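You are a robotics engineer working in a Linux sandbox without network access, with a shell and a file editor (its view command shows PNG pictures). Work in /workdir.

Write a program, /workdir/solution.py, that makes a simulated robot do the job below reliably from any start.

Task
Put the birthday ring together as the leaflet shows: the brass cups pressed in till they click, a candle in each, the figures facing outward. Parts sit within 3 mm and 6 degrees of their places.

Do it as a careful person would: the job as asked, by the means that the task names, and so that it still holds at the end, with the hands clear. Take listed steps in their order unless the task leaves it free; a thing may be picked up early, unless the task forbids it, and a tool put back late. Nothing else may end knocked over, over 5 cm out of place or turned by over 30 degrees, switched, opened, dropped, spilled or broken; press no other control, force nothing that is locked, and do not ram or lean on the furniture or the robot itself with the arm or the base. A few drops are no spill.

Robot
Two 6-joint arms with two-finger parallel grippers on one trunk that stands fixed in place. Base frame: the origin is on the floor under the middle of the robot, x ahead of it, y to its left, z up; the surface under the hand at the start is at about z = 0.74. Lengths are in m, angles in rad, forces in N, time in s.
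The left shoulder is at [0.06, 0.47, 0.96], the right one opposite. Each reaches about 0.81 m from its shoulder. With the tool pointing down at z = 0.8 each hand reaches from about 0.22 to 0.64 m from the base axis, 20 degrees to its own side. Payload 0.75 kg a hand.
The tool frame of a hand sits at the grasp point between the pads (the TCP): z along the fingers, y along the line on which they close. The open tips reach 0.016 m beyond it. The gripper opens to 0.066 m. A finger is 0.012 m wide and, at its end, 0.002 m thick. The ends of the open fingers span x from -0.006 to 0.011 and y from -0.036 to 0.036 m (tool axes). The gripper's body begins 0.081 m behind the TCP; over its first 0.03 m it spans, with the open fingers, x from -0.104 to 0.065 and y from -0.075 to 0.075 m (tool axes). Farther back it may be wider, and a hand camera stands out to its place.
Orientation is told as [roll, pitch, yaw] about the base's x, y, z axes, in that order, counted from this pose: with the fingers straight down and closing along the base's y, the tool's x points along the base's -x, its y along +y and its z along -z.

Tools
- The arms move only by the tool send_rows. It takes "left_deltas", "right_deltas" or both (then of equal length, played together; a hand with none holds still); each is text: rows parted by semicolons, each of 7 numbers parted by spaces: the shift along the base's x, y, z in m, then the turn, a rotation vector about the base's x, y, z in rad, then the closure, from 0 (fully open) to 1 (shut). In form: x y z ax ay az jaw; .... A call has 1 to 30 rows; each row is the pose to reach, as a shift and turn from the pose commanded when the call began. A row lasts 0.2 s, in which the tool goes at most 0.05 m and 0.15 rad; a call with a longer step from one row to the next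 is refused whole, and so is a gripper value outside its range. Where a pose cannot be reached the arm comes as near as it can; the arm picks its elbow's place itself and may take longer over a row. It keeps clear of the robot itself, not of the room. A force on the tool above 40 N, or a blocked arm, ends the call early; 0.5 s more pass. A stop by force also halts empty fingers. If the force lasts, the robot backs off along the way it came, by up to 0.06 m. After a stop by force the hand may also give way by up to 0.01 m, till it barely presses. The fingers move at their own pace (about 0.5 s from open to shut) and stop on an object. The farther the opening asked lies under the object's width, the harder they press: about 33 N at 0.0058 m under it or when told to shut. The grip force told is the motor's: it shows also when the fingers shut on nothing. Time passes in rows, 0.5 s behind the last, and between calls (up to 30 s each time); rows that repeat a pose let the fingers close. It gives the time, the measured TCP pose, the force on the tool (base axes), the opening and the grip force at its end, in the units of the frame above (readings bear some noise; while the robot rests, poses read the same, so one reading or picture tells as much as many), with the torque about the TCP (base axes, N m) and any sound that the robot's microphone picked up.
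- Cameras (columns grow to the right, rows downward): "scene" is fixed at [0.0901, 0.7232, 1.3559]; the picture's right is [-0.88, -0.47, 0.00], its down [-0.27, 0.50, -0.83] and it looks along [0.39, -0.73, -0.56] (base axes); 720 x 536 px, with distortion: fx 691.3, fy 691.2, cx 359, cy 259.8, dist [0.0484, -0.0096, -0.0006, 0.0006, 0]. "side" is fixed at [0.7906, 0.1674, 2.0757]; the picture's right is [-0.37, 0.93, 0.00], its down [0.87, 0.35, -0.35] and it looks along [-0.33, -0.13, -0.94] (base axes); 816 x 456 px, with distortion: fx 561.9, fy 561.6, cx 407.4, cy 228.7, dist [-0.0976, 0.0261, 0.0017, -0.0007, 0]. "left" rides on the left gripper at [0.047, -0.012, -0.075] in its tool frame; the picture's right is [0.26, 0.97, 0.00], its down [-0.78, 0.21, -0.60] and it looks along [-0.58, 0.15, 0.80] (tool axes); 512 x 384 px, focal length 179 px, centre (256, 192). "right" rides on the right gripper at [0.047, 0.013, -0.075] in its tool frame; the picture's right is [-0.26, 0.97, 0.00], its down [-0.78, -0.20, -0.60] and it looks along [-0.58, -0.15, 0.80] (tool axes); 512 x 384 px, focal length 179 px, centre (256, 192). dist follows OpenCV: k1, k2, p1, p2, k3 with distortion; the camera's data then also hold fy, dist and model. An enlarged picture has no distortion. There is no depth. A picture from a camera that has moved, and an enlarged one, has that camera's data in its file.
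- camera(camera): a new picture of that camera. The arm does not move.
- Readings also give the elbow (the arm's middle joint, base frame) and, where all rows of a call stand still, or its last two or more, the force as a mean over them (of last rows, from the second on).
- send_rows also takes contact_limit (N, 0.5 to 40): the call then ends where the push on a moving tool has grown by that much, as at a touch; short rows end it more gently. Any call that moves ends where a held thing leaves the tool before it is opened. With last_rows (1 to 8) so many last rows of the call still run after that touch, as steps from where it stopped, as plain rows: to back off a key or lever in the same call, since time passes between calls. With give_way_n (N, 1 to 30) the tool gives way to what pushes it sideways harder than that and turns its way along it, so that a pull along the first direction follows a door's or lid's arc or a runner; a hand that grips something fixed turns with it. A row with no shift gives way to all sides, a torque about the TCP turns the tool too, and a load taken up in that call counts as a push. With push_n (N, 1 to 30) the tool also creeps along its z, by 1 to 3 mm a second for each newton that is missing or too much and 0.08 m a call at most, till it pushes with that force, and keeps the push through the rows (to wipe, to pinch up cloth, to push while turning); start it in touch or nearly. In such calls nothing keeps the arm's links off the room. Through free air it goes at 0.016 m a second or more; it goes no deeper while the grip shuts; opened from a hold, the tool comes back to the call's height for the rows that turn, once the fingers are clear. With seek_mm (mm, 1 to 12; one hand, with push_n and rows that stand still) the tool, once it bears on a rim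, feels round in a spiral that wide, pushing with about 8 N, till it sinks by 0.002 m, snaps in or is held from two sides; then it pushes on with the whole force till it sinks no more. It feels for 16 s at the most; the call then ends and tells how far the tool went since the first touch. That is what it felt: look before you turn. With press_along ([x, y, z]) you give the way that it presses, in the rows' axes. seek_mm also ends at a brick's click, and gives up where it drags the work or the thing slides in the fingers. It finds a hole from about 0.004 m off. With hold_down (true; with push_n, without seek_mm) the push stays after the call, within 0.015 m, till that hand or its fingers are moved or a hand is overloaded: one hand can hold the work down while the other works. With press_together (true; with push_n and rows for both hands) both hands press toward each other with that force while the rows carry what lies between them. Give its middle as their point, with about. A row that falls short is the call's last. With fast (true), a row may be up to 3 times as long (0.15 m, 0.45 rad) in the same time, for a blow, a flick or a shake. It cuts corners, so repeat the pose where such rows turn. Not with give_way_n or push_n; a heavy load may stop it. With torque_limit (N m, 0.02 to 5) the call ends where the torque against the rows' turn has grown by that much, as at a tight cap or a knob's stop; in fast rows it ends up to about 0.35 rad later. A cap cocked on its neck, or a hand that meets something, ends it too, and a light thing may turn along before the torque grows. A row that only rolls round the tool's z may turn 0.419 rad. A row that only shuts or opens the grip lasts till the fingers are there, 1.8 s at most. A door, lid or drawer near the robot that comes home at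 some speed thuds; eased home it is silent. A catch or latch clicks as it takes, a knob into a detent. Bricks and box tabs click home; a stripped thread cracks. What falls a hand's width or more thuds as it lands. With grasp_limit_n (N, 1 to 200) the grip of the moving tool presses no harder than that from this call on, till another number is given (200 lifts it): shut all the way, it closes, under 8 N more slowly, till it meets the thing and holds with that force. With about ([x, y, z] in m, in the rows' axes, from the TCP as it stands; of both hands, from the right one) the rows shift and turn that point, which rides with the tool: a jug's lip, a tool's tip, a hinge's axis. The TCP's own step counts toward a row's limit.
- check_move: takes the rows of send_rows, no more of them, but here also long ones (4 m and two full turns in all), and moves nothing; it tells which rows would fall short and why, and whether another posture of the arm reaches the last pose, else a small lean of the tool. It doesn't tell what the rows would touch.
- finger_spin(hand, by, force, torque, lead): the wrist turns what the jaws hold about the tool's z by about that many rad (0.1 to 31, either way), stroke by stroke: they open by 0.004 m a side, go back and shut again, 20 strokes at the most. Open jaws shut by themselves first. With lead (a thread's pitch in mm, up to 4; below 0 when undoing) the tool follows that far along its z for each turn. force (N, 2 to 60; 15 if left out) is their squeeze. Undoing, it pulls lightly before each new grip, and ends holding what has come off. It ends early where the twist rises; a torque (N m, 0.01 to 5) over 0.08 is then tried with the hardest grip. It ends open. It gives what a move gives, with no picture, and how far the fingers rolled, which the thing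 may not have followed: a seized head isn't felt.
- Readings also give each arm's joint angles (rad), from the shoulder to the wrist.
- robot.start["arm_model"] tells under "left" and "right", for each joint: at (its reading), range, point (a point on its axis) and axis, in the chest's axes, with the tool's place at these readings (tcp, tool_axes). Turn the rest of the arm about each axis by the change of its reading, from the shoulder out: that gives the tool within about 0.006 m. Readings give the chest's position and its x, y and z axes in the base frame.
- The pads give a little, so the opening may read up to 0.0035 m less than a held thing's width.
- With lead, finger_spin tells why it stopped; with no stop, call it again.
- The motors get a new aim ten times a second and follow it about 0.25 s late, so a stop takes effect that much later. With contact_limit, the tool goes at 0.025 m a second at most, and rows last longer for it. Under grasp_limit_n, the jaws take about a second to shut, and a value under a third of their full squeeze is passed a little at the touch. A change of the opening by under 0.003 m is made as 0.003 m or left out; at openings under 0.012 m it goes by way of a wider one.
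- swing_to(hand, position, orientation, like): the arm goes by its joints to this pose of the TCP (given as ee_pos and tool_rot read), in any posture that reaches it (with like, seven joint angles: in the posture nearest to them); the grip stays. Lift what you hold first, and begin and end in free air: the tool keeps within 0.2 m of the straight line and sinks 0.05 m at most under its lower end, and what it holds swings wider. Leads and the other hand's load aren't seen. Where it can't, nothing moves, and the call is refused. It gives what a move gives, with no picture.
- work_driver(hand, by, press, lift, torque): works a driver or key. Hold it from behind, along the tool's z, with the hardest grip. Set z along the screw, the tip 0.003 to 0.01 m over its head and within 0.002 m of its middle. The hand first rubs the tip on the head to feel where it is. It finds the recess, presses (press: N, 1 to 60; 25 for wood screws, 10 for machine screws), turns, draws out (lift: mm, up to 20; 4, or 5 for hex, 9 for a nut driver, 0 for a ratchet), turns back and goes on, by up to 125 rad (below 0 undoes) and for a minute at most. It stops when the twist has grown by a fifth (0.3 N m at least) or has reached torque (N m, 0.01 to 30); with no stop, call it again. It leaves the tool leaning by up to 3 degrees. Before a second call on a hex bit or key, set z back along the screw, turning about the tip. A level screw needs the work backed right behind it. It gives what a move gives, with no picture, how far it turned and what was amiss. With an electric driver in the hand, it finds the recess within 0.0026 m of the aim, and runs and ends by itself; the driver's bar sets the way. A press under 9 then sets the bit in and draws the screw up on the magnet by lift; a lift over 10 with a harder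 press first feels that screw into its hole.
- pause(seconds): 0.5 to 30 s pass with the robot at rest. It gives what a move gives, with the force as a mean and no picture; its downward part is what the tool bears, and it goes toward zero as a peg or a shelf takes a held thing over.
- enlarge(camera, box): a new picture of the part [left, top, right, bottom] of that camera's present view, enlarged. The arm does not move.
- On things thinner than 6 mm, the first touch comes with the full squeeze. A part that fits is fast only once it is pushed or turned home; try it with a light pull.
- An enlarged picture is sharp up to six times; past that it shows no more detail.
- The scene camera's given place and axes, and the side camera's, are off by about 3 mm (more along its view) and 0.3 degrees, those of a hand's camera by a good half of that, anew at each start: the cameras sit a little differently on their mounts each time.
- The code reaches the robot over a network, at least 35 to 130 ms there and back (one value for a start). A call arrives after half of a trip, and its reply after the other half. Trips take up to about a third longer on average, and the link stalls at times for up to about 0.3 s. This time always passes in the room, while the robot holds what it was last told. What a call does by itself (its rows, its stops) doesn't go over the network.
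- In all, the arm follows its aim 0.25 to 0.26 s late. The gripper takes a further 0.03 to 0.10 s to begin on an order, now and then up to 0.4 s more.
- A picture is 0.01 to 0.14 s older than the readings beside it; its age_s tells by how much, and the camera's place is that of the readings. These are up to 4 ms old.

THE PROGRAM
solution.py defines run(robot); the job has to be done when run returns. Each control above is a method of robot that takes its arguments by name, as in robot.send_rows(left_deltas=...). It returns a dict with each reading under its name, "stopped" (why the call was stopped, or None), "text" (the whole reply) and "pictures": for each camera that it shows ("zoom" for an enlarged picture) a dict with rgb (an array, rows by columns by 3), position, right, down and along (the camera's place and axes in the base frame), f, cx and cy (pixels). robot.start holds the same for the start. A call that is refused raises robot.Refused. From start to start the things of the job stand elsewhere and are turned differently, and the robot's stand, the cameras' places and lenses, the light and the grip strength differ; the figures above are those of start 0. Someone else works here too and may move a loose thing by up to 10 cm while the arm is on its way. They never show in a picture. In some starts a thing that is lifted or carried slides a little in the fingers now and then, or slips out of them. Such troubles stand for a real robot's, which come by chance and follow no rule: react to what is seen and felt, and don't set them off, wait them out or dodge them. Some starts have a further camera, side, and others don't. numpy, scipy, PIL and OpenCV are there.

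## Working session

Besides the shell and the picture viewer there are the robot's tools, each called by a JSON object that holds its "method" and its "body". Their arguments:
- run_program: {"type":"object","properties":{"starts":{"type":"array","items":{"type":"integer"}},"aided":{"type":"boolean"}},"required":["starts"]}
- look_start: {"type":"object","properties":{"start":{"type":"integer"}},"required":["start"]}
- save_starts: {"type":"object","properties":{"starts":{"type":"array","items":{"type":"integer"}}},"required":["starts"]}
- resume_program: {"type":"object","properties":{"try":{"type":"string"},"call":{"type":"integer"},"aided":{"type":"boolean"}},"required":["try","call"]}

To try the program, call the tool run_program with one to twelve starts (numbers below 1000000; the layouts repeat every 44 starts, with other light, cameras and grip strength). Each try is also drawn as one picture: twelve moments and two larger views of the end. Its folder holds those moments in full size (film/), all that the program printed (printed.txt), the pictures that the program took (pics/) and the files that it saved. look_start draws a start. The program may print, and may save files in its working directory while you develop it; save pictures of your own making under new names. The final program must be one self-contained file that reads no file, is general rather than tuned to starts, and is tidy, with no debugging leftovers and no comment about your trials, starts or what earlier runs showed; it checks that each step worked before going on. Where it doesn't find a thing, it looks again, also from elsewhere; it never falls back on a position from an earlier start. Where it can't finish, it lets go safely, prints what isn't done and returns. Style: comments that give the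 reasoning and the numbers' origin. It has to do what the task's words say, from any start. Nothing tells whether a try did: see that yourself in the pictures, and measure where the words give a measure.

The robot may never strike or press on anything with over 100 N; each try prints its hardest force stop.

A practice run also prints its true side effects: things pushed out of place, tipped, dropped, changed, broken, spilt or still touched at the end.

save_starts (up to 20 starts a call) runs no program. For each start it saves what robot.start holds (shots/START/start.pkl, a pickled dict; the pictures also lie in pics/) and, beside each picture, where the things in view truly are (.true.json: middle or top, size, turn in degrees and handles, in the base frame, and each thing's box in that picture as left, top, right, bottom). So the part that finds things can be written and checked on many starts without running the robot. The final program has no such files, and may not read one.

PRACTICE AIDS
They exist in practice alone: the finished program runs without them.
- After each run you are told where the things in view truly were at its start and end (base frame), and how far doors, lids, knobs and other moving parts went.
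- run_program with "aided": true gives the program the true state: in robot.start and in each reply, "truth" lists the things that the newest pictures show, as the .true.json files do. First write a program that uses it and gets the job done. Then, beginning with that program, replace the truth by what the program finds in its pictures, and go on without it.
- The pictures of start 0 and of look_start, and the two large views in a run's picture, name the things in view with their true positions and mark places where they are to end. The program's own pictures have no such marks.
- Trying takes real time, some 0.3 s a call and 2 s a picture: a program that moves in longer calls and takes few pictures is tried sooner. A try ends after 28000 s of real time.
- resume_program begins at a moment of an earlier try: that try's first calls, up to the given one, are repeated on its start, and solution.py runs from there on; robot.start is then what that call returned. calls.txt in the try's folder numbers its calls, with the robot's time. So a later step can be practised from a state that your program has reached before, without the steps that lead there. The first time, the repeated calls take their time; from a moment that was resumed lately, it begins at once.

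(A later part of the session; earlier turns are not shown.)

```bash
cd /workdir && cat src/h_world.py
```

```text
from g_room import *


# ---------------------------------------------------------------- what the robot knows

# Where the right hand looks in a survey (the left one mirrors it): the point on the table, and the
# tool's yaw, lean and direction of lean in degrees. The postures differ in every joint, which the
# calibration needs, and they show each part of the table from several sides.
SURVEY = [(0.27, -0.22, 0, 0, 0), (0.45, -0.30, -90, 0, 0), (0.47, -0.20, 20, 10, 30),
          (0.66, -0.32, 0, 25, 0), (0.48, -0.14, 90, 10, 0), (0.50, 0.14, 150, 35, 60),
          (0.30, 0.10, 30, 25, 80), (0.42, 0.02, -60, 20, 70), (0.74, -0.05, 10, 50, 20)]
PARK = (0.29, -0.45, 1.08)         # in front of the arm's own shoulder, over everything
# How far the calibrated camera may still lie from its true pose.
CAMERA_SPREAD = spread([1.5 * MM, 1.5 * MM, 2 * MM], 0.3 * DEG)


# The share of a part's outline that has to fit. Parts that are there score 0.7 to 1 in a close
# picture, and a bare spot or a part that lies some millimetres off scores under 0.5.
FITS = 0.55
APART = 20 * MM                    # quarters that are seen this far from their joint have left it


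class Missing(Trouble):
    """A part is not where it was thought to be."""

    def __init__(self, thing, text="is not where it was"):
        super().__init__(f"the {thing} {text}")
        self.thing = thing


class Stuck(Trouble):
    """There is no way on with what is known of the table."""


class Thing:
    """One of the ring's parts. In a quarter's hole, it goes along with that quarter, its base."""

    def __init__(self, kind, T):
        self.kind, self.local, self.base = kind, T, None
        self.seated = self.clicked = False

    def __str__(self):
        return self.kind + " quarter" * (self.kind in QUARTERS)

    @property
    def T(self):
        return self.local if self.base is None else self.base.T @ self.local

    @T.setter
    def T(self, T):
        self.local = T if self.base is None else inverse(self.base.T) @ T

    def put(self, T, base=None):
        self.base, self.T = base, T

    def body(self, shift, offset):
        """A body to fit, which starts at an offset and may lie about shift from there."""
        # What is seen of a quarter may leave its place along its arc open; joined, it rarely turns.
        T, yaw = shifted(self.T, offset), shift / 0.2 if self.seated and self.kind in QUARTERS else 5 * DEG
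        if self.base is None:
            return resting_body(self.kind, T, shift, yaw)
        return Body(self.kind, T, spread(shift, [3 * DEG, 3 * DEG, yaw]), DEPTH[self.kind] + 0.5 * MM)


def outline_of(kind, T):
    return apply(T, corners(kind))


def narrowing(reach):
    """Search distances in pixels for a fit that may start this far off."""
    return [r for r in (reach, reach / 2, reach / 4) if r > 4] + [4, 3]


class World:
    """The arms and what they have seen, with moves that keep clear of all of it."""

    def __init__(self, robot):
        self.arms = [Arm(robot, name) for name in ("right", "left")]
        self.things, self.working = [], None
        self.table = self.fixed = None
        self.tours = 0

    def of_kind(self, *kinds):
        return [thing for thing in self.things if thing.kind in kinds]

    @property
    def ring(self):
        return [quarter for quarter in self.of_kind(*QUARTERS) if quarter.seated]

    def known(self, *without):
        return [(thing.kind, thing.T) for thing in self.things if thing not in without]

    def room(self, *without):
        return Room(np.vstack([columns(*part) for part in self.known(*without)]), self.fixed)

    def parking(self, arm):
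        return pose(DOWN, np.array(PARK) * [1, arm.side, 1])

    def tour(self):
        """Pictures of the whole table from 0.29 m above it; each tour turns the cameras anew."""
        self.use(None)
        spin = rot_z((0, 45, -45)[self.tours % 3] * DEG)
        self.tours += 1
        views = []
        for arm in self.arms:
            arm.jaw = 0.0
            for x, y, yaw, lean, toward in SURVEY:
                R = tool_axes(yaw * DEG * arm.side, lean * DEG, toward * DEG * arm.side)
                place = np.array([x, y * arm.side, TABLE]) + R[:, 2] * 0.29 / R[2, 2] - R[:, 0] * 0.025
                arm.follow(evenly(arm.q, np.clip(arm.joints(pose(R @ spin, place)), LOWEST, HIGHEST)))
                views.append(arm.wide_view())
            arm.follow(evenly(arm.q, arm.joints(self.parking(arm))))
        return views

    def begin(self):
        """Calibrate the arms on the quarters, and find everything."""
        for arm in self.arms:
            arm.swing(arm.joints(self.parking(arm)))
        for _ in range(3):
            views = self.tour()
            if calibrate(self.arms, views):
                return self.survey(views)
        raise Trouble("the four quarters were not all found")

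    def survey(self, views=()):
        """Find the ring and all loose parts afresh, and map what else stands on the table."""
        views = list(views) or self.tour()
        for looks_left in (1, 0):
            self.things = [thing for thing in self.things if thing.seated]
            self.spot_ring(views)
            for kind in QUARTERS + FIGURES + ("cup", "candle"):
                if wanted := COUNTS[kind] - len(self.of_kind(kind)):
                    self.things += [Thing(kind, T) for T in self.sought(views, kind, AREA, 0.4)[:wanted]]
            if len(self.things) == sum(COUNTS.values()) or not looks_left:
                break
            views += self.tour()
        self.table = Table(views, self.known())
        self.fixed = fixed_room(self.table)

    def sought(self, views, kind, area, least, *lost):
        """The poses at which some views show parts of a kind that are not known, the likeliest first.

        Other brass things look much like a cup on its side. So a part counts as less likely where
        it does not stand upright, or where something foreign stood before.
        """
        def belief(body):
            upright = body.T[2, 2] > 0.9
            foreign = self.table and not self.table.room_at(body.T[:2, 3]) and not (upright and kind == "candle")
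            return body.score * body.colour_score * (1 if upright else 0.6) * (0.5 if foreign else 1)

        known = self.known(*lost)
        taken, poses = [T for other, T in known if other == kind], []
        for body in sorted(find(views, kind, area, known, bool(self.ring)), key=belief, reverse=True):
            middle = CORES[kind].mean(0)
            if body.score > least and belief(body) > 0.27 and all(
                    norm(apply(T, middle) - apply(body.T, middle)) > 15 * MM for T in taken + poses):
                poses.append(body.T)
        return poses

    def spot(self, thing, views, area):
        """Note where some views show a loose part, if they show it."""
        found = self.sought(views, thing.kind, area, FITS, thing)
        if found:
            thing.put(found[0])
        return bool(found)

    def spot_ring(self, views, area=AREA):
        """Note where some views show the joined quarters, if they do. From afar one of them may be
        fitted a centimetre along its arc, so all move as the middlemost does, unless they lie apart."""
        ring = self.ring
        seen = {quarter: T for quarter in ring for T in self.sought(views, quarter.kind, area, FITS, *ring)[:1]}
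        if not seen:
            return False
        moves = [T @ inverse(quarter.T) for quarter, T in seen.items()]
        places = np.array([quarter.T[:3, 3] for quarter in ring])
        move = min(moves, key=lambda a: sum(norm(apply(a, places) - apply(b, places)).sum() for b in moves))
        for quarter in ring:
            quarter.T = move @ quarter.T
            if norm(seen.get(quarter, quarter.T)[:2, 3] - quarter.T[:2, 3]) > APART:
                quarter.T = seen[quarter]
        return len(seen) >= min(len(ring), 3)

    def viewpoints(self, point, aside, distance):
        """Clear poses from which a camera sees a point at this distance, by an angle aside from
        the fingers' direction: the arm, the pose and the direction of sight for each."""
        room, found = self.room(), []
        for arm in self.arms:
            hand, away = hand_points(arm, OPEN), point - arm.shoulder
            sight = unit(np.array([-np.sin(aside), -arm.eye[1, 3] / 0.1, np.cos(aside)]))
            for yaw in np.arange(0, 360, 30) * DEG:
                for lean in np.array([0, 20, 40]) * DEG:
                    R = tool_axes(yaw, lean, np.arctan2(away[1], away[0]))
                    T = pose(R, point - R @ (sight * distance + arm.eye[:3, 3]))
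                    points = apply(T, hand)
                    if (arm.reaches(T, 0.05) and points[:, 2].min() > TABLE + 0.03
                            and room.clearance(points) >= MARGINS[-1]):
                        found.append((arm, T, R @ sight))
        return found

    def go_and_look(self, arm, T):
        self.use(arm)
        arm.jaw = 0.0
        self.travel(arm, T)

    def look_from(self, point, distance):
        """Bring a camera to this distance from a point, each time from as different a side as can
        be, six times at the most. Yields the arm."""
        options, sights = self.viewpoints(point, 14 * DEG, distance), []

        def worth(option):
            arm, T, sight = option
            effort = 0.04 * norm(arm.joints(T) - arm.q) + 0.1 * (arm is not self.working)
            return (norm(sight - sights).min() if sights else -0.5 * norm(sight + UP)) - effort

        for _ in range(min(len(options), 6)):
            arm, T, sight = max(options, key=worth)
            sights.append(sight)
            self.go_and_look(arm, T)
            yield arm

    def look_round(self, centre):
        return (arm.wide_view() for arm in self.look_from(np.r_[centre[:2], TABLE], 0.27))

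    def close_looks(self, point, outline):
        """Close pictures of a point: from where the hand is, if it is near, and from two more sides."""
        if self.working and norm(self.working.T[:3, 3] - point) < 0.1:
            yield self.working.close_view(outline, 0.025)
        for _, arm in zip(range(2), self.look_from(point, 0.18)):
            yield arm.close_view(outline, 0.025)

    def find_again(self, thing):
        """Search for a part round where it was last, and then everywhere. If it is one of the
        joined quarters, the others will have moved with it."""
        joined = thing.seated = thing in self.ring
        centre, views = np.mean([part.T[:2, 3] for part in (self.ring if joined else [thing])], 0), []
        area = (np.maximum(centre - 0.2, AREA[0]), np.minimum(centre + 0.2, AREA[1]))
        for view in self.look_round(centre):
            views.append(view)
            if len(views) % 3 == 0 and (self.spot_ring(views, area) if joined else self.spot(thing, views, area)):
                return
        self.survey()

    def read_five(self, five):
        """Tell the five's front from its back, which only a picture of its face can."""
        middle = apply(five.T, [0, 0, 40 * MM])
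        options = self.viewpoints(middle, 40 * DEG, 0.19) + self.viewpoints(middle, 20 * DEG, 0.17)
        options.sort(key=lambda option: -abs(option[2] @ five.T[:3, 1]) - 0.1 * (option[0] is self.working))
        lead = 0
        for arm, T, _ in options[:12:3]:
            self.go_and_look(arm, T)
            view = arm.close_view(outline_of("five", five.T))
            ways = [resting_body("five", five.T @ pose(rot_z(angle)), 3 * MM, 5 * DEG) for angle in (0, np.pi)]
            for body in ways:
                fit([view], [body], None, self.known(five), narrowing(5 * MM * view.f / 0.18))
            if max(body.score for body in ways) > FITS:
                lead += ways[0].matched - ways[1].matched
            if abs(lead) > 0.12 * ways[0].count:
                five.T = five.T @ pose(rot_z(np.pi * (lead < 0)))
                return
        raise Missing(five, "cannot be read")

    def use(self, arm):
        """Only one arm is over the table at a time."""
        if self.working not in (None, arm):
            self.travel(self.working, self.parking(self.working))
        self.working = arm

    def route(self, arm, goal, held, grip):
        """Up, across and down to a pose, as low as leaves room: what slips out should not fall far."""
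        room, start = self.room(held), arm.T
        points = hand_points(arm, max(arm.width, OPEN * (1 - arm.jaw)))
        if held is not None:
            points = np.vstack([points, apply(grip, part_points(held.kind))])
        for rise in (0, 0.01, 0.02, 0.035, 0.05, 0.07, 0.09, 0.12, 0.16, 0.22):
            level = min(start[2, 3], goal[2, 3]) + rise
            up, down = ([arm.joints(T)] + arm.upward(T, level - T[2, 3]) * int(level > T[2, 3])
                        for T in (start, goal))
            across = evenly(up[-1], down[-1])
            checked = np.linspace(up[-1], down[-1], 3 * len(across) + 1)
            swept = apply(np.array([arm.tool(q) for q in checked]), points)
            if swept[..., 2].min() > TABLE + 10 * MM and room.clearance(swept).min() >= 12 * MM:
                break
        return up[1:] + across + down[-2::-1]

    def travel(self, arm, goal, held=None, grip=None):
        for _ in range(4):
            if arm.follow(self.route(arm, goal, held, grip)):
                return
            # Only with the elbow stretched can its friction alone have stopped the move.
            if arm.q[2] > EASY_ELBOW or "force" not in arm.stop:
                break
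        raise Stuck(f"the {arm.name} arm was stopped on its way: {arm.stop}")

    def measure(self, view, things, slack=4 * MM, held=None):
        """Fit things to a picture and note where they are. The poses returned are those at which
        the arm, going by its own calibration, will meet them; its errors so drop out."""
        arm = view.arm
        cups = [cup for cup in self.of_kind("cup") if cup.seated and cup.base is things[0] and cup not in things]
        others = self.known(*things, *cups, held and held[0]) + ([(held[0].kind, arm.T @ held[1])] if held else [])
        # A fit finds a small part from 4 mm off, so where it fails it starts anew from all round.
        starts = [(np.zeros(3), slack), (np.zeros(3), 2.5 * slack)]
        starts += [(np.r_[offset, 0] * MM, slack) for radius, count in ((5, 7), (10, 13))
                   for offset in arc(0, 0, radius, 0, 360, count)[1:]]
        results = []
        for offset, shift in starts:
            bodies = [thing.body(shift, offset) for thing in things]
            bodies[0].cups = [cup.local for cup in cups]
            fit([view], bodies, CAMERA_SPREAD, others, narrowing(shift * view.f / view.depth(things[0].T[:3, 3])))
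            results.append((min(bodies, key=lambda body: body.score), bodies, arm.tool(view.q) @ inverse(view.tool)))
            view.place()
            if results[-1][0].score > FITS + 0.15 or not results[-1][0].count:
                break
        worst, bodies, own = max(results, key=lambda result: result[0].score)
        if worst.score < FITS:
            raise Missing(things[bodies.index(worst)])
        if things[0] in self.ring:
            # Joined quarters move together.
            shift = bodies[0].T[:3, 3] - things[0].T[:3, 3]
            for quarter in self.ring:
                quarter.T = shifted(quarter.T, shift)
        for thing, body in zip(things, bodies):
            thing.T = body.T
        return [own @ body.T for body in bodies]
```

```bash
cd /workdir && cat src/j_errand.py
```

```text
from i_plan import *


# ---------------------------------------------------------------- picking and placing

TIPS = np.array([(x, 0, 16) for x in (-1, 7.3)]) * MM    # the ends of the fingers' last edge
# The chamfers take a part from 2 mm off. After three misses at the middle, it is tried round it.
TRIES = np.vstack([np.zeros((3, 2)), arc(0, 0, 1.5, 0, 576, 5)]) * MM


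def lowest_tip(tool):
    return TIPS[apply(tool, TIPS)[:, 2].argmin()]


class Errand:
    """One pick and place. While the part is gripped, held is its pose in the tool frame."""

    def __init__(self, world, thing, move):
        self.world, self.thing, self.kind, self.move = world, thing, thing.kind, move
        self.arm, self.grip = move.arm, move.grip
        self.held = self.origin = None

    def over(self, tool, T):
        """A tool pose raised till the fingertips are 15 mm over the part at T."""
        top = outline_of(self.kind, T)[:, 2].max()
        return shifted(tool, UP * (top + 15 * MM - apply(tool, TIPS)[:, 2].min()))

    def holds(self):
        # The pads give, so the opening reads up to 3.5 mm under the part's width.
        return self.held is not None and -4.5 * MM < self.arm.width - self.grip.width < 3 * MM

    def check(self, moved=True):
        """Make sure that a move ran to its end with the part still in the fingers."""
        if self.held is not None:
            self.thing.put(self.arm.T @ self.held)
            if not self.holds():
                raise Missing(self.thing, "slipped out of the fingers")
        if not moved:
            raise Trouble(f"the {self.arm.name} arm was stopped: {self.arm.stop}")

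    def approach(self):
        """Look at the part from close above; False if the move has to be planned again."""
        arm, thing, planned = self.arm, self.thing, self.move.start
        self.world.use(arm)
        thing.T, arm.jaw = planned, 1 - self.grip.opening / OPEN
        self.world.travel(arm, self.over(planned @ self.grip.T, planned))
        self.origin, = self.world.measure(arm.close_view(outline_of(self.kind, planned)), [thing], 5 * MM)
        off = difference(thing.T, planned)
        return norm(off[:2]) < 4 * MM and norm(off[3:]) < 8 * DEG

    def pick(self):
        arm, thing, tool = self.arm, self.thing, self.origin @ self.grip.T
        self.check(arm.glide(tool, 0.008))
        for _ in range(5):
            # Sideways the fingers centre the part; along their width and length they do not.
            if norm(((arm.T[:3, 3] - tool[:3, 3]) @ tool[:3, :3]) * [1, 0.7, 1]) > 2.2 * MM:
                step = arm.joints(tool) - arm.q
                self.check(arm.nudge(step * (np.abs(step) > [0.001, 0.001, 0.002, 0.01, 0.008, 0.02])))
        if norm(arm.T[:3, 3] - tool[:3, 3]) > 5 * MM:
            raise Missing(thing, "cannot be reached by the fingers")
        pinch = apply(inverse(arm.T) @ tool, PINCH)
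        arm.set_jaw(0)
        self.held = shifted(inverse(self.grip.T), (pinch - PINCH) * [1, 0, 1])
        self.check()
        self.check(arm.lift(0.03))
        self.see_held(arm.close_view(outline_of(self.kind, thing.T)))

    def see_held(self, view):
        """Fit the held part; between the pads it can slide and swivel, but hardly move across them."""
        tool = view.tool

        def fitted(T, x=0.0, z=0.0, swivel=0.0, twist=0.7 * DEG):
            pinch = apply(tool, PINCH)
            T = pose(turn(tool[:3, 1] * swivel), pinch + tool[:3, :3] @ [x, 0, z]) @ shifted(T, -pinch)
            prior = spread([2 * MM, 0.4 * MM, 1.3 * MM], [twist, 3 * DEG, twist], tool[:3, :3])
            # That holds at the pinch, and is carried over to the part's origin.
            lever = np.eye(6)
            lever[:3, 3:] = cross(np.eye(3), pinch - T[:3, 3]).T
            body = Body(self.kind, T, lever.T @ prior @ lever)
            fit([view], [body], None, (), narrowing(3 * MM * view.f / 0.1))
            return body

        body = fitted(tool @ self.held)
        for _ in range(3):
            # A part that has slid by more than 3 mm is found only from a start that is nearer to it.
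            # Most parts then score about 0.5, but a cup's circles still fit when it has swivelled.
            if body.score > (0.94 if self.kind == "cup" else 0.68):
                break
            starts = itertools.product((0, -4 * MM, 4 * MM), (0, 4 * MM), (0, -8 * DEG, 8 * DEG))
            best = max((fitted(body.T, *start, 1.5 * DEG) for start in starts), key=lambda body: body.score)
            if best.score < body.score + 0.05 or best.matched <= body.matched:
                break
            body = best
        if body.score < FITS:
            raise Trouble(f"the {self.thing} cannot be made out in the fingers")
        self.held = inverse(tool) @ body.T

    def carry(self, T):
        try:
            self.world.travel(self.arm, T @ inverse(self.held), self.thing, self.held)
        finally:
            self.check()

    def hover(self, T):
        """Bring the held part to a pose, and see how it lies in the fingers there."""
        self.carry(T)
        self.see_held(self.arm.close_view(outline_of(self.kind, self.thing.T)))

    def bring_to(self, T):
        """The tool's pose that puts the held part at T, or at the nearest pose that looks the same."""
        now = self.arm.T @ self.held
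        if self.kind in ("cup", "candle") and T[2, 2] > 0.9:
            T = pose(aligning(now[:3, 2], T[:3, 2]) @ now[:3, :3], T[:3, 3])
        else:
            T = min(twins(self.kind, T), key=lambda twin: norm(difference(twin, now)[3:]))
        return T @ inverse(self.held)

    def height_over(self, T):
        return (self.arm.T @ self.held)[2, 3] - T[2, 3]

    def let_go(self, base=None):
        """Open the fingers and rise clear of the part."""
        arm = self.arm
        arm.relax()
        self.thing.put(arm.T @ self.held, base)
        self.held = None
        arm.set_jaw(self.grip.opening)
        self.check(arm.lift(self.over(arm.T, self.thing.T)[2, 3] - arm.T[2, 3]))

    def put_down(self, T):
        arm, thing = self.arm, self.thing
        self.hover(shifted(T, UP * 15 * MM))
        self.check(arm.glide(shifted(T, UP * 3 * MM) @ inverse(self.held), 0.004))
        self.check(arm.sink(self.height_over(T) + 4 * MM))
        if self.height_over(T) > 5 * MM:
            raise Trouble(f"something lies under the {thing}")
        self.let_go()
        thing.T = shifted(T, (thing.T[:3, 3] - T[:3, 3]) * [1, 1, 0])
        self.world.measure(arm.close_view(outline_of(self.kind, thing.T)), [thing])

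    def insert(self, locate, point, span=0.0):
        """Lower the part into its seat, which locate looks for, with the given point of it first."""
        arm, depth = self.arm, DEPTH[self.kind]
        for offset in TRIES:
            seat = locate()
            entry = shifted(seat, np.r_[offset, depth - 1 * MM])
            self.check(arm.dip(self.bring_to(entry), apply(self.held, point), span))
            self.check(arm.sink(self.height_over(seat) + 4 * MM))
            if self.height_over(seat) < 4.5 * MM:
                return
            # The part stands on the rim of its seat. That tells its height, and so its distance
            # along the line of sight, which is what a picture tells least well.
            sight = unit(apply(arm.T @ self.held, point) - (arm.T @ arm.eye)[:3, 3])
            lower = 0.6 * np.clip(self.height_over(seat) - depth + 1 * MM, -3 * MM, 3 * MM)
            self.held = shifted(self.held, sight @ arm.T[:3, :3] * lower / max(-sight[2], 0.6))
            self.check(arm.lift(max(depth + 12 * MM - self.height_over(seat), 5 * MM)))
        raise Trouble(f"the {self.thing} does not go in")

    def see_past(self, quarter, points, hover):
        """Where a quarter is, seen from near a hovering pose of the held part, but so that neither
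        it nor the hand hides these points of the quarter's own frame."""
        arm, tool, points = self.arm, hover @ inverse(self.held), apply(quarter.T, points)
        whole = HandView(arm, arm.frame)
        cover = cv2.dilate(whole.hidden | whole.draw(SOLIDS[self.kind], arm.T @ self.held), np.ones((7, 7)))
        room = self.world.room(self.thing)
        load = np.vstack([hand_points(arm, arm.width), apply(self.held, part_points(self.kind))])

        def worth(T):
            pixels = whole.project(apply(arm.T @ inverse(T), points))
            shown = np.mean(whole.inside(pixels, 10) & ~whole.lookup(cover, pixels))
            return min(shown, 0.85) - norm(T[:3, 3] - tool[:3, 3]) / 0.2

        steps = np.array([-80, -60, -40, -25, -12, 0, 12, 25, 40, 60, 80]) * MM
        poses = sorted((shifted(tool, (x, y, z)) for x in steps for y in steps for z in (0, 0.02, 0.04)), key=worth)
        best = next((T for T in poses[::-1] if arm.reaches(T) and room.clearance(apply(T, load)) >= 8 * MM
                     and arm.joints(T)[2] > min(arm.joints(tool)[2], EASY_ELBOW) - 0.02), tool)
        self.carry(best @ self.held)
        return self.world.measure(arm.close_view(points, 0.025), [quarter], held=(self.thing, self.held))[0]

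    def plug(self, quarter, seat):
        """Set a cup, candle or figure into a quarter, in whose frame seat is its pose."""
        depth = DEPTH[self.kind]
        mouth = apply(seat, np.insert(arc(0, 0, CUP_RIM, 0, 360, 24), 2, depth, axis=1))
        raised = UP * (depth + 12 * MM)

        def locate():
            T = self.see_past(quarter, mouth, shifted(self.move.end, raised)) @ seat
            self.hover(self.bring_to(shifted(T, raised)) @ self.held)
            return T

        self.insert(locate, np.zeros(3))
        self.let_go(quarter)

    def join(self, before, after=None):
        """Lower a quarter's knob into the socket before it; the last one also takes the first knob."""
        raised, rim = UP * (RING_HEIGHT + 15 * MM), SOLIDS[self.kind][0].rings[-1]

        def see_end(quarter, end):
            return self.see_past(quarter, rim[norm(rim - end) < 0.055], shifted(self.move.end, raised))

        def locate():
            seat = see_end(before, SOCKET) @ NEXT_QUARTER
            if after is not None:
                # The three lie with some play, so the misfit is shared between both joints.
                knob, socket = apply(seat, KNOB), apply(see_end(after, KNOB), KNOB)
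                R = aligning(unit(apply(seat, SOCKET) - knob), unit(socket - knob)) @ seat[:3, :3]
                seat = pose(R, (knob + socket - R @ (KNOB + SOCKET)) / 2)
            self.hover(shifted(seat, raised))
            return seat

        self.insert(locate, *((KNOB, 0.02) if after is None else ((KNOB + SOCKET) / 2, 0.06)))
        self.let_go()
        self.thing.T = before.T @ NEXT_QUARTER

    def give_up(self):
        """After trouble: put back what is still held, and get the hand clear."""
        arm = self.arm
        if self.holds():
            self.carry(shifted(self.origin, UP * 0.03))
            with contextlib.suppress(Trouble):
                self.see_held(arm.close_view(outline_of(self.kind, self.thing.T)))
            if self.kind == "candle" and self.origin[2, 2] > 0.9:
                self.insert(lambda: self.origin, np.zeros(3))      # into the hole in its rack
            else:
                self.check(arm.dip(self.bring_to(shifted(self.origin, UP * 15 * MM)), self.held[:3, 3]))
                self.check(arm.sink(self.height_over(self.origin) + 4 * MM))
            self.let_go()
            self.thing.T = self.origin
        else:
            self.held = None
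            arm.set_jaw(max(self.grip.opening, arm.width))
            arm.lift(0.04)

    def abandon(self):
        """Set down what is held wherever the hand is."""
        if self.holds():
            self.arm.sink(outline_of(self.kind, self.arm.T @ self.held)[:, 2].min() - TABLE + 4 * MM)
        self.held = None
        self.give_up()
```

```bash
cd /workdir && cat src/k_job.py
```

```text
from j_errand import *


# ---------------------------------------------------------------- the job

PATIENCE = 30                      # for one place: each move counts one, and three if it fails
SETBACKS = 25                      # after so many in all, more trying is likelier to do harm than good


class Place:
    """A place in the ring: the part that goes there, and its seat in the frame of the quarter that
    holds it. A place can be filled only after the one that it needs."""

    def __init__(self, kind, quarter=None, seat=None, needs=None):
        self.kind, self.quarter, self.seat, self.needs = kind, quarter, seat, needs or quarter
        self.thing, self.effort = None, 0

    def __str__(self):
        if self.kind in QUARTERS:
            return f"the {self.kind} quarter"
        return f"a {self.kind} in the {self.quarter.kind} quarter"

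    @property
    def filled(self):
        return self.thing is not None and self.thing.seated

    @property
    def done(self):
        return self.filled and (self.kind != "cup" or self.thing.clicked)

    def misfit(self, T, under):
        """How far a part at T is shifted and turned from its seat, with the quarter at under."""
        foot = pose(None, KNOB * (self.kind in QUARTERS))
        off = difference(T @ foot, under @ self.seat @ foot)
        yaw = {"cup": 0, "candle": 0, "flower": wrap(2 * off[5]) / 2, "heart": wrap(2 * off[5]) / 2}
        return norm(off[:3]), max(lean_of(T), abs(yaw.get(self.kind, off[5])))


def leaflet_places():
    """All places, in the order of the leaflet's steps."""
    quarters = [Place("blue")]
    for kind in QUARTERS[1:]:
        quarters.append(Place(kind, quarters[-1], NEXT_QUARTER))
    holes = [Place(kind, quarter, seat_in(hole, kind)) for quarter in quarters
             for hole, kind in enumerate(LEAFLET[quarter.kind])]
    cups = [hole for hole in holes if hole.kind == "cup"]
    candles = [Place("candle", cup.quarter, shifted(cup.seat, UP * (CUP_HEIGHT - DEPTH["candle"])), cup)
               for cup in cups]
    return quarters + cups + candles + [hole for kind in FIGURES for hole in holes if hole.kind == kind]


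class Job:
    """Does whichever of the leaflet's steps comes first among those that are not done."""

    def __init__(self, robot):
        self.world, self.places = World(robot), leaflet_places()
        self.site = self.errand = None
        self.force = 20.0          # what the last cup took
        self.setbacks = 0

    def undone(self):
        return [place for place in self.places if not place.done]

    @property
    def ring(self):
        """The pose of the ring's centre: where its first quarter lies, or else as planned."""
        blue = self.places[0]
        return blue.thing.T @ pose(None, (0, -RING_RADIUS, 0)) if blue.filled else self.site

    def goal(self, place):
        if place.quarter is None:
            return quarter_places(self.ring)[0]
        return (place.quarter.thing.T if place.quarter.filled else self.goal(place.quarter)) @ place.seat

    def keep_out(self):
        return np.array([[*self.ring[:2, 3], 0.115, TABLE]])

    def set_aside(self, thing):
        goal = next(self.goal(place) for place in self.places if place.kind == thing.kind and not place.filled)
        move = plan_move(self.world, thing, goal, self.keep_out(), aside=True)
        if move is None:
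            return False
        errand = self.errand = Errand(self.world, thing, move)
        if errand.approach():
            errand.pick()
            errand.put_down(move.end)
        return True

    def unblock(self, thing, goal):
        """Move the loose part away that keeps the hands from a thing or from its goal."""
        world = self.world
        others = [other for other in world.things if not other.seated and other is not thing and other.kind != "candle"]
        for T in (thing.T, goal):
            others.sort(key=lambda other: norm(other.T[:2, 3] - T[:2, 3]))
            if np.isinf(Stand(world, thing.kind, T, world.room(thing)).costs.min()):
                for count in range(1, 4):
                    if np.isfinite(Stand(world, thing.kind, T, world.room(thing, *others[:count])).costs.min()):
                        if any(self.set_aside(other) for other in others[:count][::-1]):
                            return
        raise Stuck(f"no hand can bring the {thing} to its place")

    def step(self, place):
        """One pick and place toward filling a place."""
        world = self.world
        if place.filled:
            return self.press(place)
        if place.kind in QUARTERS and any(self.set_aside(thing) for thing in in_the_way(world, self.ring)):
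            return
        goal = self.goal(place)
        loose = sorted((thing for thing in world.of_kind(place.kind) if not thing.seated),
                       key=lambda thing: norm(thing.T[:2, 3] - goal[:2, 3]))
        if not loose:
            raise Stuck(f"no {place.kind} is to be seen")
        if place.kind == "five":
            world.read_five(loose[0])
        # A part that is in its place already, as one that has dropped into it, is left there.
        off = difference(loose[0].T, goal) * [1, 1, 1, 0, 0, 0.05 * (place.kind in QUARTERS)]
        if norm(off) < 10 * MM and self.accept(place, loose[0]):
            return
        for thing in loose:
            move = plan_move(world, thing, goal, self.keep_out())
            if move is not None:
                break
        else:
            return self.unblock(loose[0], goal)
        errand = self.errand = Errand(world, thing, move)
        if not errand.approach():
            return
        errand.pick()
        errand.arm.clicked = False
        if not move.final or place.quarter is None:
            errand.put_down(move.end)
        elif place.kind in QUARTERS:
            errand.join(place.quarter.thing, self.places[0].thing if place.kind == QUARTERS[-1] else None)
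        else:
            errand.plug(place.quarter.thing, place.seat)
        thing.clicked = errand.arm.clicked
        if move.final and not self.accept(place, thing):
            raise Missing(thing, "does not sit right")

    def sits(self, place, thing, view):
        """Whether a picture shows a part in its seat. The joints and holes have half a millimetre
        of play, so a part that is not in lies far off; 4.5 mm covers the picture's error in depth."""
        try:
            under, T = self.world.measure(view, [place.quarter.thing, thing], 3 * MM)
        except Missing:
            return False
        shift, angle = place.misfit(T, under)
        return shift < (3 if place.kind in QUARTERS else 4.5) * MM and (angle < 4.5 * DEG or place.kind == "cup")

    def accept(self, place, thing):
        """Count a place as filled if a close picture shows the part in it."""
        if place.quarter is not None:
            foot = apply(thing.T, KNOB * (place.kind in QUARTERS))
            outline = outline_of(thing.kind, thing.T)
            if place.kind in QUARTERS:
                outline = outline[norm(outline - foot) < 0.05]
            if not any(self.sits(place, thing, view) for view in self.world.close_looks(foot + UP * 0.02, outline)):
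                return False
            if place.kind not in QUARTERS:
                thing.put(self.goal(place), place.quarter.thing)
        place.thing, thing.seated = thing, True
        return True

    def press(self, place):
        """Press a cup home by its rim with both fingertips, harder each time till it clicks."""
        world, cup = self.world, place.thing
        stand = Stand(world, "cup", cup.T, world.room(cup))
        stand.costs += [(grip.lean / 8) ** 2 for grip in GRIPS["cup"]]      # a leaning wrist gives way
        if np.isinf(stand.costs.min()):
            return self.unblock(cup, cup.T)
        move = Move(world, stand, stand, True)
        arm, tool = move.arm, move.start @ move.grip.T
        tip = lowest_tip(tool)
        world.use(arm)
        arm.jaw = 1 - 18 * MM / OPEN

        def on_rim(T, height):
            return shifted(tool, apply(T, UP * (CUP_HEIGHT + height)) - apply(tool, tip))

        for force in np.arange(self.force, 46, 6):
            world.travel(arm, on_rim(cup.T, 0.018))
            T, = world.measure(arm.close_view(outline_of("cup", cup.T), 0.03), [cup.base])
            arm.clicked = False
            if arm.dip(on_rim(T @ place.seat, 2 * MM), tip):
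                arm.press(tip, force)
            arm.lift(0.018)
            if arm.clicked:
                cup.clicked, self.force = True, force
                return
        place.effort += PATIENCE // 3
        raise Trouble("a cup does not click home")

    def look_over(self):
        """See that nothing has come loose; each part has to show in its seat from one side at least.
        Cups that have clicked are fast."""
        doubtful = [place for place in self.places[1:] if place.filled and place.kind != "cup"]
        for view in self.world.look_round(self.ring[:2, 3]) if doubtful else ():
            doubtful = [place for place in doubtful if not self.sits(place, place.thing, view)]
            if not doubtful:
                return
        if doubtful:
            raise Missing(doubtful[0].thing, "is not to be seen in its place")

    def review(self):
        """After a search: which of the quarters still lie joined, and on a site that will do.
        Once they carry something, they are not taken up again."""
        ring = self.world.ring
        if any(place.filled for place in self.places[4:]):
            return
        for place in self.places[1:4]:
            if place.filled:
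                shift, _ = place.misfit(place.thing.T, place.quarter.thing.T)
                place.thing.seated = place.quarter.filled and shift < APART * 0.75
        if ring and len(self.world.ring) == 1:
            ring[0].seated = norm(difference(self.ring, self.site) * [1, 1, 0, 0, 0, 0.1]) < APART

    def recover(self, trouble):
        """Get the hand clear, and look for what is not where it was thought to be."""
        troubles = [trouble]
        for _ in range(3):
            try:
                if self.errand:
                    self.errand.give_up()
                self.errand = None
                for thing in {trouble.thing for trouble in troubles if isinstance(trouble, Missing)}:
                    if thing in self.world.things:
                        self.world.find_again(thing)
                if any(isinstance(trouble, Stuck) for trouble in troubles):
                    self.world.survey()
                return self.review()
            except Trouble as again:
                troubles.append(again)
        raise troubles[-1]

    def attempt(self, action, *arguments):
        """Whether an action went through; if not, all is made ready for another go."""
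        self.errand = None
        try:
            action(*arguments)
            return True
        except Trouble as trouble:
            print(f"Looking again, since {trouble}.")
            self.recover(trouble)
        self.setbacks += 1
        if self.setbacks == SETBACKS:
            raise Trouble("too much has gone wrong")
        return False

    def next_place(self):
        return next((place for place in self.undone() if place.effort < PATIENCE
                     and (place.needs is None or place.needs.filled)), None)

    def prepare(self):
        self.world.begin()
        for _ in range(2):
            self.site = plan_ring(self.world)
            if self.site is not None:
                return
            self.world.survey()
        raise Trouble("there is no room for the ring")

    def build(self):
        for _ in range(3):
            while place := self.next_place():
                place.effort += 1 if self.attempt(self.step, place) else 3
            if self.attempt(self.look_over):
                return
        raise Trouble("the ring does not pass the last look")

    def withdraw(self):
        if self.errand and self.errand.held is not None:
            self.errand.abandon()
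        with contextlib.suppress(Trouble):
            self.world.use(None)


def run(robot):
    job = Job(robot)
    try:
        job.prepare()
        job.build()
    except (Trouble, robot.Refused) as trouble:
        print(f"Giving up, since {trouble}.")
    job.withdraw()
    for place in job.undone():
        print(f"Not done: {place}{', which has not clicked' * place.filled}.")
```

```bash
cd /workdir && cat src/g_room.py src/i_plan.py
```

```text
from f_table import *


# ---------------------------------------------------------------- room for the hands

MARGINS = np.array([1.5, 3, 5, 8, 12, 18]) * MM
DECK = (0.177, 0.835)              # front edge and top of the slab on which the arms stand
# The gripper's body as boxes in the right tool's frame (mm), measured in pictures of it: the
# fingers' rail, the camera, the second camera's case and the wrist.
BODY = [((-28, 28), (-75, 75), (-106, -81)), ((20, 65), (2, 24), (-88, -64)),
        ((-110, -25), (-22, 22), (-142, -95)), ((-30, 30), (-25, 25), (-200, -106))]


def spaced(low, high, step=8.0):
    return np.linspace(low, high, int(np.ceil((high - low) / step)) + 1)


def box_points(*spans):
    """Points on the faces of a box, closer together than a candle is thick."""
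    points = np.stack(np.meshgrid(*(spaced(*span) for span in spans)), -1).reshape(-1, 3)
    return points[((points == points.min(0)) | (points == points.max(0))).any(1)]


BODY_POINTS = np.vstack([box_points(*box) for box in BODY]) * MM


def finger_points(width):
    points = []
    for z in spaced(FINGER[0, 0], FINGER[-1, 0], 5.5):
        x0, x1, y0, y1 = (np.interp(z, FINGER[:, 0], column) for column in FINGER.T[1:])
        points.append(box_points((x0, x1), (y0, y1), (z, z)) * MM + [0, width / 2, 0])
    return np.vstack(points + [p * [1, -1, 1] for p in points])


def hand_points(arm, width):
    return np.vstack([finger_points(width), BODY_POINTS * [1, arm.side, 1]])


def part_points(kind):
    return np.vstack([corners(kind)[::2], CORES[kind]])


class Room:
    """Heights of all that stands on the table, one map for each margin by which it is grown.

    Everything counts as solid down to the table, so a pose that is clear can be reached from above.
    """

    ORIGIN, SHAPE, PIXEL = np.array([0.0, -0.75]), (640, 1000), 1.5 * MM

    def __init__(self, cylinders, base=None):
        self.maps = np.zeros((len(MARGINS), *self.SHAPE), np.float32)
        cylinders = cylinders[np.argsort(cylinders[:, 3])]
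        centres = np.rint((cylinders[:, :2] - self.ORIGIN) / self.PIXEL * 8).astype(int).tolist()
        for heights, margin in zip(self.maps, MARGINS):
            for (row, column), (_, _, radius, top) in zip(centres, cylinders):
                cv2.circle(heights, (column, row), int((radius + margin) / self.PIXEL * 8),
                           top + margin, -1, shift=3)
        if base is not None:
            np.maximum(self.maps, base.maps, out=self.maps)

    def clearance(self, points):
        """The widest margin that a set of points keeps, for each of several sets; 0 if none."""
        cells = np.rint((points[..., :2] - self.ORIGIN) / self.PIXEL).astype(int)
        rows, cols = np.moveaxis(np.clip(cells, 0, np.array(self.SHAPE) - 1), -1, 0)
        clear = [(points[..., 2] > heights[rows, cols]).all(-1) for heights in self.maps]
        return np.r_[0, MARGINS][np.sum(clear, 0)]


def fixed_room(table):
    """The room that the racks, other people's things, the leaflet and the robot's deck leave."""
    cylinders = [table.columns]
    if table.leaflet is not None:
        u, v = np.meshgrid(spaced(-LEAFLET_SIZE[0] / 2, LEAFLET_SIZE[0] / 2, 4 * MM),
                           spaced(0, LEAFLET_SIZE[1], 8 * MM))
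        face = apply(table.leaflet, np.c_[u.ravel(), v.ravel(), np.zeros(u.size)])
        cylinders.append(np.insert(face, 2, 3 * MM, axis=1))
    room = Room(np.vstack(cylinders))
    for heights, margin in zip(room.maps, MARGINS):
        rows = int((DECK[0] + margin) / Room.PIXEL) + 1
        heights[:rows] = np.maximum(heights[:rows], DECK[1] + margin)
    return room


# ---------------------------------------------------------------- grips

PINCH = np.array([2.5, 0.0, 8.0]) * MM     # where the pads press, in the tool frame


class Grip:
    """A way to hold a part: the tool's pose in the part's frame, with the width that it pinches."""

    def __init__(self, point, yaw, lean, width, cost=0.0, back=0.0):
        R = rot_z(yaw) @ rot_y(lean * DEG) @ DOWN
        self.T = pose(R, np.asarray(point) * MM - R @ PINCH - R[:, 2] * back * MM)
        self.width, self.lean = width * MM, lean
        self.opening = self.width + 14 * MM
        # A leaning hand hides more of the work, and its errors grow.
        self.cost = cost + (lean / 20) ** 2


def grips_of(kind):
    """Grips lean only about the line on which the fingers close, so the pads stay flat on the part."""
    leans = (0, 8, -8, 16, -16, 24, -24, 32, -32, 40, -40)
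    if kind in QUARTERS:
        return [Grip((82 * np.sin(at * DEG), 82 * np.cos(at * DEG) - 82, 11.5), yaw - at * DEG, lean, 44,
                     (at / 25) ** 2)
                for at in (0, 14, -14, 28, -28) for yaw in (0, np.pi) for lean in leans + (48, -48)]
    # The steep grips take a part that lies on its side, and set it on its foot.
    steep = (45, -45, 54, -54)
    if kind == "cup":
        return ([Grip((0, 0, 24), 0, lean, 25) for lean in leans]
                + [Grip((0, 0, 23), 0, lean, 25) for lean in steep + (90, -90, 135, -135)])
    if kind == "candle":
        return ([Grip((0, 0, 55), 0, lean, 12) for lean in leans]
                + [Grip((0, 0, 50), 0, lean, 12, back=6) for lean in steep + (90, -90)])
    yaws = (0, np.pi) if kind == "five" else (0,)
    height, widest, across = {"five": (48, 36, 25), "flower": (42, 35.6, 39), "heart": (36, 37.5, 42)}[kind]
    return ([Grip((0, 0, height), yaw, lean, 12) for yaw in yaws for lean in leans]
            + [Grip((0, 0, widest), yaw + np.pi / 2, lean, across, 3, back=5)
               for yaw in yaws for lean in steep + (90, -90, 0, 20, -20, 35, -35)])


GRIPS = {kind: grips_of(kind) for kind in COUNTS}


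def twins(kind, T):
    """The poses in which a part looks as it does at T."""
    if kind in QUARTERS or kind == "five":
        return T[None]
    # Round parts are counted from a level y axis, along which fingers can close on a lying one.
    first = np.arctan2(-T[2, 1], -T[2, 0]) if kind not in FIGURES and abs(T[2, 2]) < 0.9 else 0.0
    angles = first + np.arange(0, 360, 180 if kind in FIGURES else 15) * DEG
    return np.array([T @ pose(rot_z(angle)) for angle in angles])


def grip_costs(arm, kind, T, room):
    """For each grip of a part at T, what it costs this arm (inf: impossible) and the part's pose."""
    poses = twins(kind, T)
    costs, chosen = np.full(len(GRIPS[kind]), np.inf), [T] * len(GRIPS[kind])
    shapes = {}
    for i, grip in enumerate(GRIPS[kind]):
        tools = poses @ grip.T
        raised = tools + pose(None, UP * 0.05) - np.eye(4)
        index = np.flatnonzero((np.abs(tools[:, 2, 1]) < 0.1) & (tools[:, 2, 2] < -np.cos(56 * DEG)))
        index = index[arm.reaches(tools[index], 0.03) & arm.reaches(raised[index], -0.06)]
        if len(index) == 0:
            continue
        if grip.opening not in shapes:
            shapes[grip.opening] = hand_points(arm, grip.opening)
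        points = apply(tools[index], shapes[grip.opening])
        clearance = room.clearance(points) * (points[:, -len(BODY_POINTS):, 2].min(1) > TABLE + 6 * MM)
        q = arm.joints(tools[index])
        # Clearance counts most; then an elbow neither stretched nor folded, and a straight wrist.
        cost = ((9 * MM / np.maximum(clearance, 1e-6)) ** 2 + (np.maximum(1.15 - q[:, 2], 0) / 0.2) ** 2
                + (np.maximum(EASY_ELBOW - q[:, 2], 0) / 0.05) ** 2 + (np.maximum(q[:, 2] - 2.1, 0) / 0.3) ** 2
                + 0.5 * q[:, 3] ** 2 + 0.3 * (q[:, 5] / 2) ** 2)
        if clearance.max() > 0:
            costs[i], chosen[i] = cost.min(), poses[index[cost.argmin()]]
    return costs, chosen
from h_world import *


# ---------------------------------------------------------------- planning

# What the leaflet shows in each quarter's two holes: first the one near its knob.
LEAFLET = {"blue": ("cup", "flower"), "green": ("cup", "cup"), "yellow": ("five", "cup"),
           "red": ("cup", "heart")}
MOVE_COST = 6.0                    # of one more pick and place, on the scale of the grips' costs


def quarter_places(ring):
    return [ring @ pose(rot_z(i * np.pi / 2)) @ pose(None, (0, RING_RADIUS, 0)) for i in range(4)]


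def seat_in(hole, kind):
    """The pose of a cup or figure in a quarter's hole; a figure's front faces outward."""
    return pose(rot_z(np.pi + (22.5 if hole else -22.5) * DEG), HOLES[hole] - UP * DEPTH[kind])


def gap_between(a, b):
    """The least distance between two sets of upright cylinders, or between each of several a and b."""
    gaps = norm(a[..., :, None, :2] - b[:, :2]) - a[..., :, None, 2] - b[:, 2]
    return gaps.min((-1, -2), initial=1.0)


class Stand:
    """A pose at which a part rests, with what each grip costs each arm there."""

    def __init__(self, world, kind, T, room, extra=0.0):
        self.kind, self.T = kind, T
        costs, self.poses = zip(*(grip_costs(arm, kind, T, room) for arm in world.arms))
        self.costs = np.array(costs) + np.array([grip.cost for grip in GRIPS[kind]]) / 2 + extra

    def to(self, other):
        return (self.costs + other.costs).min()


class Move:
    """The best single pick and place between two stands."""

    def __init__(self, world, start, end, final):
        i, j = np.unravel_index((start.costs + end.costs).argmin(), start.costs.shape)
        self.arm, self.grip, self.final = world.arms[i], GRIPS[start.kind][j], final
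        self.start, self.end = start.poses[i][j], end.poses[i][j]


def spare_places(world, thing, keep_out):
    """Poses on bare table, well apart from all else, at which a part can be put down for a while."""
    kind = thing.kind
    rests = resting_poses(kind)
    rests = rests[:1] if thing.T[2, 2] > 0.9 else [T for T in rests if T[2, 2] > -0.9]
    others = np.vstack([columns(*part) for part in world.known(thing)] + [keep_out])
    cells = world.table.cells[::5, ::5].reshape(-1, 2)
    reach = np.array([norm(cells - arm.shoulder[:2]) for arm in world.arms])
    keep = (reach.min(0) < 0.6) & (world.table.room_at(cells) > 25 * MM) & (cells[:, 0] > DECK[0] + 0.05)
    cells, reach = cells[keep], reach[:, keep]
    places = []
    for rest in rests:
        is_round = kind in ("cup", "candle") and rest[2, 2] > 0.9
        if kind == "candle" and is_round:
            continue               # a candle is too slender to be left standing on the table
        for yaw in [0] if is_round else np.arange(0, 360, 45) * DEG:
            T = pose(rot_z(yaw)) @ rest
            shape = columns(kind, T)[::3 if kind in QUARTERS or T[2, 2] < 0.9 else 1]
            shapes = shape + np.pad(cells, ((0, 0), (0, 2)))[:, None]
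            gap = np.minimum(gap_between(shapes, others),
                             (world.table.room_at(shapes[..., :2]) - shape[:, 2]).min(1))
            # Room to work in counts most, then being near the part and in reach of both arms.
            cost = ((0.025 / np.maximum(gap, 1e-6)) ** 2 + 2 * norm(cells - thing.T[:2, 3])
                    + 10 * np.maximum(reach - 0.54, 0).sum(0))
            cost[gap < 12 * MM] = np.inf
            for _ in range(10 if is_round else 3):
                if np.isfinite(cost.min(initial=np.inf)):
                    best = cells[cost.argmin()]
                    places.append(shifted(T, np.r_[best, 0]))
                    cost[norm(cells - best) < 0.07] = np.inf
    return places


def plan_move(world, thing, goal, keep_out, aside=False):
    """The first move on the cheapest way to the goal, or None. If aside, it is to a spare place."""
    room = world.room(thing)
    start, end = (Stand(world, thing.kind, T, room) for T in (thing.T, goal))
    direct = np.inf if aside else start.to(end)
    if direct < 2 * MOVE_COST:
        return Move(world, start, end, True)
    stands = [Stand(world, thing.kind, T, room) for T in spare_places(world, thing, keep_out)]
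    # A part set aside has only to be out of the way, so a goal that is blocked now does not count.
    left = np.array([min(stand.to(end), 50 if aside else np.inf) for stand in stands])
    between = np.array([[a.to(b) for b in stands] for a in stands]) + MOVE_COST
    for _ in range(2 if stands else 0):
        left = np.minimum(left, (between + left).min(1))
    total = np.array([start.to(stand) for stand in stands]) + MOVE_COST + left
    if total.min(initial=np.inf) < direct:
        return Move(world, start, stands[total.argmin()], False)
    return Move(world, start, end, True) if np.isfinite(direct) else None


def in_the_way(world, ring):
    """The loose parts that lie where the ring, or a quarter that comes before them, is to go."""
    places = [columns(kind, T)[::2] for kind, T in zip(QUARTERS, quarter_places(ring))]
    joined = len(world.ring)
    blocking = []
    for thing in world.things:
        shape = columns(thing.kind, thing.T)
        if thing.kind in QUARTERS:
            gaps = [gap_between(shape[::2], place) for place in places[joined:QUARTERS.index(thing.kind)]]
        else:
            gaps = norm(shape[:, :2] - ring[:2, 3]) - shape[:, 2] - 104 * MM
        if not thing.seated and min(gaps, default=1.0) < 12 * MM:
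            blocking.append(thing)
    return blocking


def plan_ring(world):
    """Where to build the ring: on bare table, in easy reach, with few parts to clear away first."""
    cells = world.table.cells[::4, ::4].reshape(-1, 2)
    cells = cells[(world.table.room_at(cells) > 0.118) & (cells[:, 0] > DECK[0] + 0.13)]
    # Cups, candles and figures are set best with the hand upright, which it is to 0.55 m out.
    far = np.array([norm(cells - arm.shoulder[:2]) + RING_RADIUS for arm in world.arms])
    candles = np.mean([thing.T[:3, 3] for thing in world.of_kind("candle")], 0)
    nearer = np.argmin([norm(candles - arm.shoulder) for arm in world.arms])
    effort = (np.maximum(far[nearer] - 0.55, 0) / 0.03) ** 2 + (np.maximum(far[1 - nearer] - 0.62, 0) / 0.04) ** 2
    rough = []
    for i in np.argsort(effort)[:120]:
        for yaw in np.arange(0, 360, 30) * DEG:
            ring = flat(*cells[i], yaw)
            rough.append((effort[i] + MOVE_COST * len(in_the_way(world, ring)), ring))
    rough.sort(key=lambda item: item[0])
    chosen = []
    for cost, ring in rough:
        if len(chosen) < 24 and all(norm(difference(ring, other) * [30, 30, 0, 0, 0, 2]) > 1 for _, other in chosen):
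            chosen.append((cost, ring))
    starts = {thing: Stand(world, thing.kind, thing.T, world.room(thing))
              for thing in world.of_kind(*QUARTERS, *FIGURES)}

    def exact(cost, ring):
        places = dict(zip(QUARTERS, quarter_places(ring)))
        for thing, start in starts.items():
            goal = places.get(thing.kind)
            for kind, held in LEAFLET.items():
                if thing.kind in held:
                    goal = places[kind] @ seat_in(held.index(thing.kind), thing.kind)
            end = Stand(world, thing.kind, goal, world.fixed)
            cost += min(start.to(end), min(start.costs.min(), 20) + end.costs.min() + 1.5 * MOVE_COST)
        return cost

    return min(chosen, key=lambda item: exact(*item))[1] if chosen else None
```

```bash
cd /workdir; cat tools/sum.sh tools/ctx.sh; grep -n "STEP\|PRINT\|GIVE" runs/032_start7/log.txt | tail -32
```

```text
#!/bin/bash
# sum.sh NNN : troubles of a batch
for d in /workdir/runs/$1_start*; do echo "== $(basename $d) $(grep END $d/log.txt | cut -c1-150) dips $(grep -c '   dip' $d/log.txt)"; grep -E 'PRINT|>>.*(stopped|thud|left the tool)|Traceback|Error|MOVED' $d/log.txt | sed 's/PRINT Looking again, since//' | cut -c1-130 | uniq -c | head -${2:-12}; done
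#!/bin/bash
# ctx.sh RUN PATTERN BEFORE AFTER [NTH]
f=/workdir/runs/$1/log.txt; n=$(grep -n -- "$2" $f | sed -n "${5:-1}p" | cut -d: -f1); a=$((n-$3)); [ $a -lt 1 ] && a=1; echo "--- $1"; sed -n "$a,$((n+$4))p" $f | cut -c1-165
47:STEP call 140 t 266 the green quarter ring [404.2 -87.7] 180
51:PRINT Looking again, since the green quarter is not where it was.
52:GIVE UP holds False w 58.0
55:STEP call 153 t 286 the green quarter ring [404.2 -87.7] 180
70:STEP call 191 t 342 the yellow quarter ring [408.3 -89.6] 178
81:STEP call 215 t 379 the red quarter ring [409.4 -90.4] 178
93:STEP call 238 t 414 a cup in the blue quarter ring [409.1 -91.5] 178
104:STEP call 264 t 448 a cup in the blue quarter ring [405.3 -91.2] 179
112:STEP call 280 t 468 a cup in the green quarter ring [405.2 -90.6] 179
123:STEP call 299 t 493 a cup in the green quarter ring [405.8 -91.4] 179
128:STEP call 305 t 501 a cup in the green quarter ring [406. -92.] 179
140:STEP call 325 t 528 a cup in the green quarter ring [409.3 -87.8] 179
145:STEP call 339 t 548 a cup in the yellow quarter ring [410.1 -88.3] 179
156:STEP call 361 t 580 a cup in the yellow quarter ring [408.9 -90.2] 179
161:STEP call 368 t 592 a cup in the red quarter ring [409.  -90.2] 179
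172:STEP call 386 t 617 a cup in the red quarter ring [408.1 -92.9] 179
180:STEP call 400 t 635 a candle in the blue quarter ring [408.3 -93.1] 179
191:STEP call 428 t 674 a candle in the green quarter ring [408.2 -90. ] 179
202:STEP call 452 t 706 a candle in the green quarter ring [408.5 -92.3] 179
206:STEP call 455 t 713 a candle in the green quarter ring [408.5 -92.3] 179
217:STEP call 481 t 742 a candle in the yellow quarter ring [408.3 -93.5] 179
221:STEP call 483 t 747 a candle in the yellow quarter ring [408.3 -93.5] 179
232:STEP call 505 t 774 a candle in the red quarter ring [407.2 -93.8] 179
237:STEP call 507 t 779 a candle in the red quarter ring [407.2 -93.8] 179
248:STEP call 531 t 808 a five in the yellow quarter ring [407.7 -93.1] 179
291:PRINT Looking again, since the five does not go in.
292:GIVE UP holds True w 22.0
296:STEP call 672 t 981 a five in the yellow quarter ring [429.5 -64.5] 179
305:PRINT Looking again, since the five cannot be read.
308:STEP call 697 t 1044 a five in the yellow quarter ring [429.5 -64.5] 179
322:STEP call 725 t 1088 a flower in the blue quarter ring [435.2 -56.6] 179
346:STEP call 791 t 1160 a heart in the red quarter ring [429.1 -57.7] 175
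```

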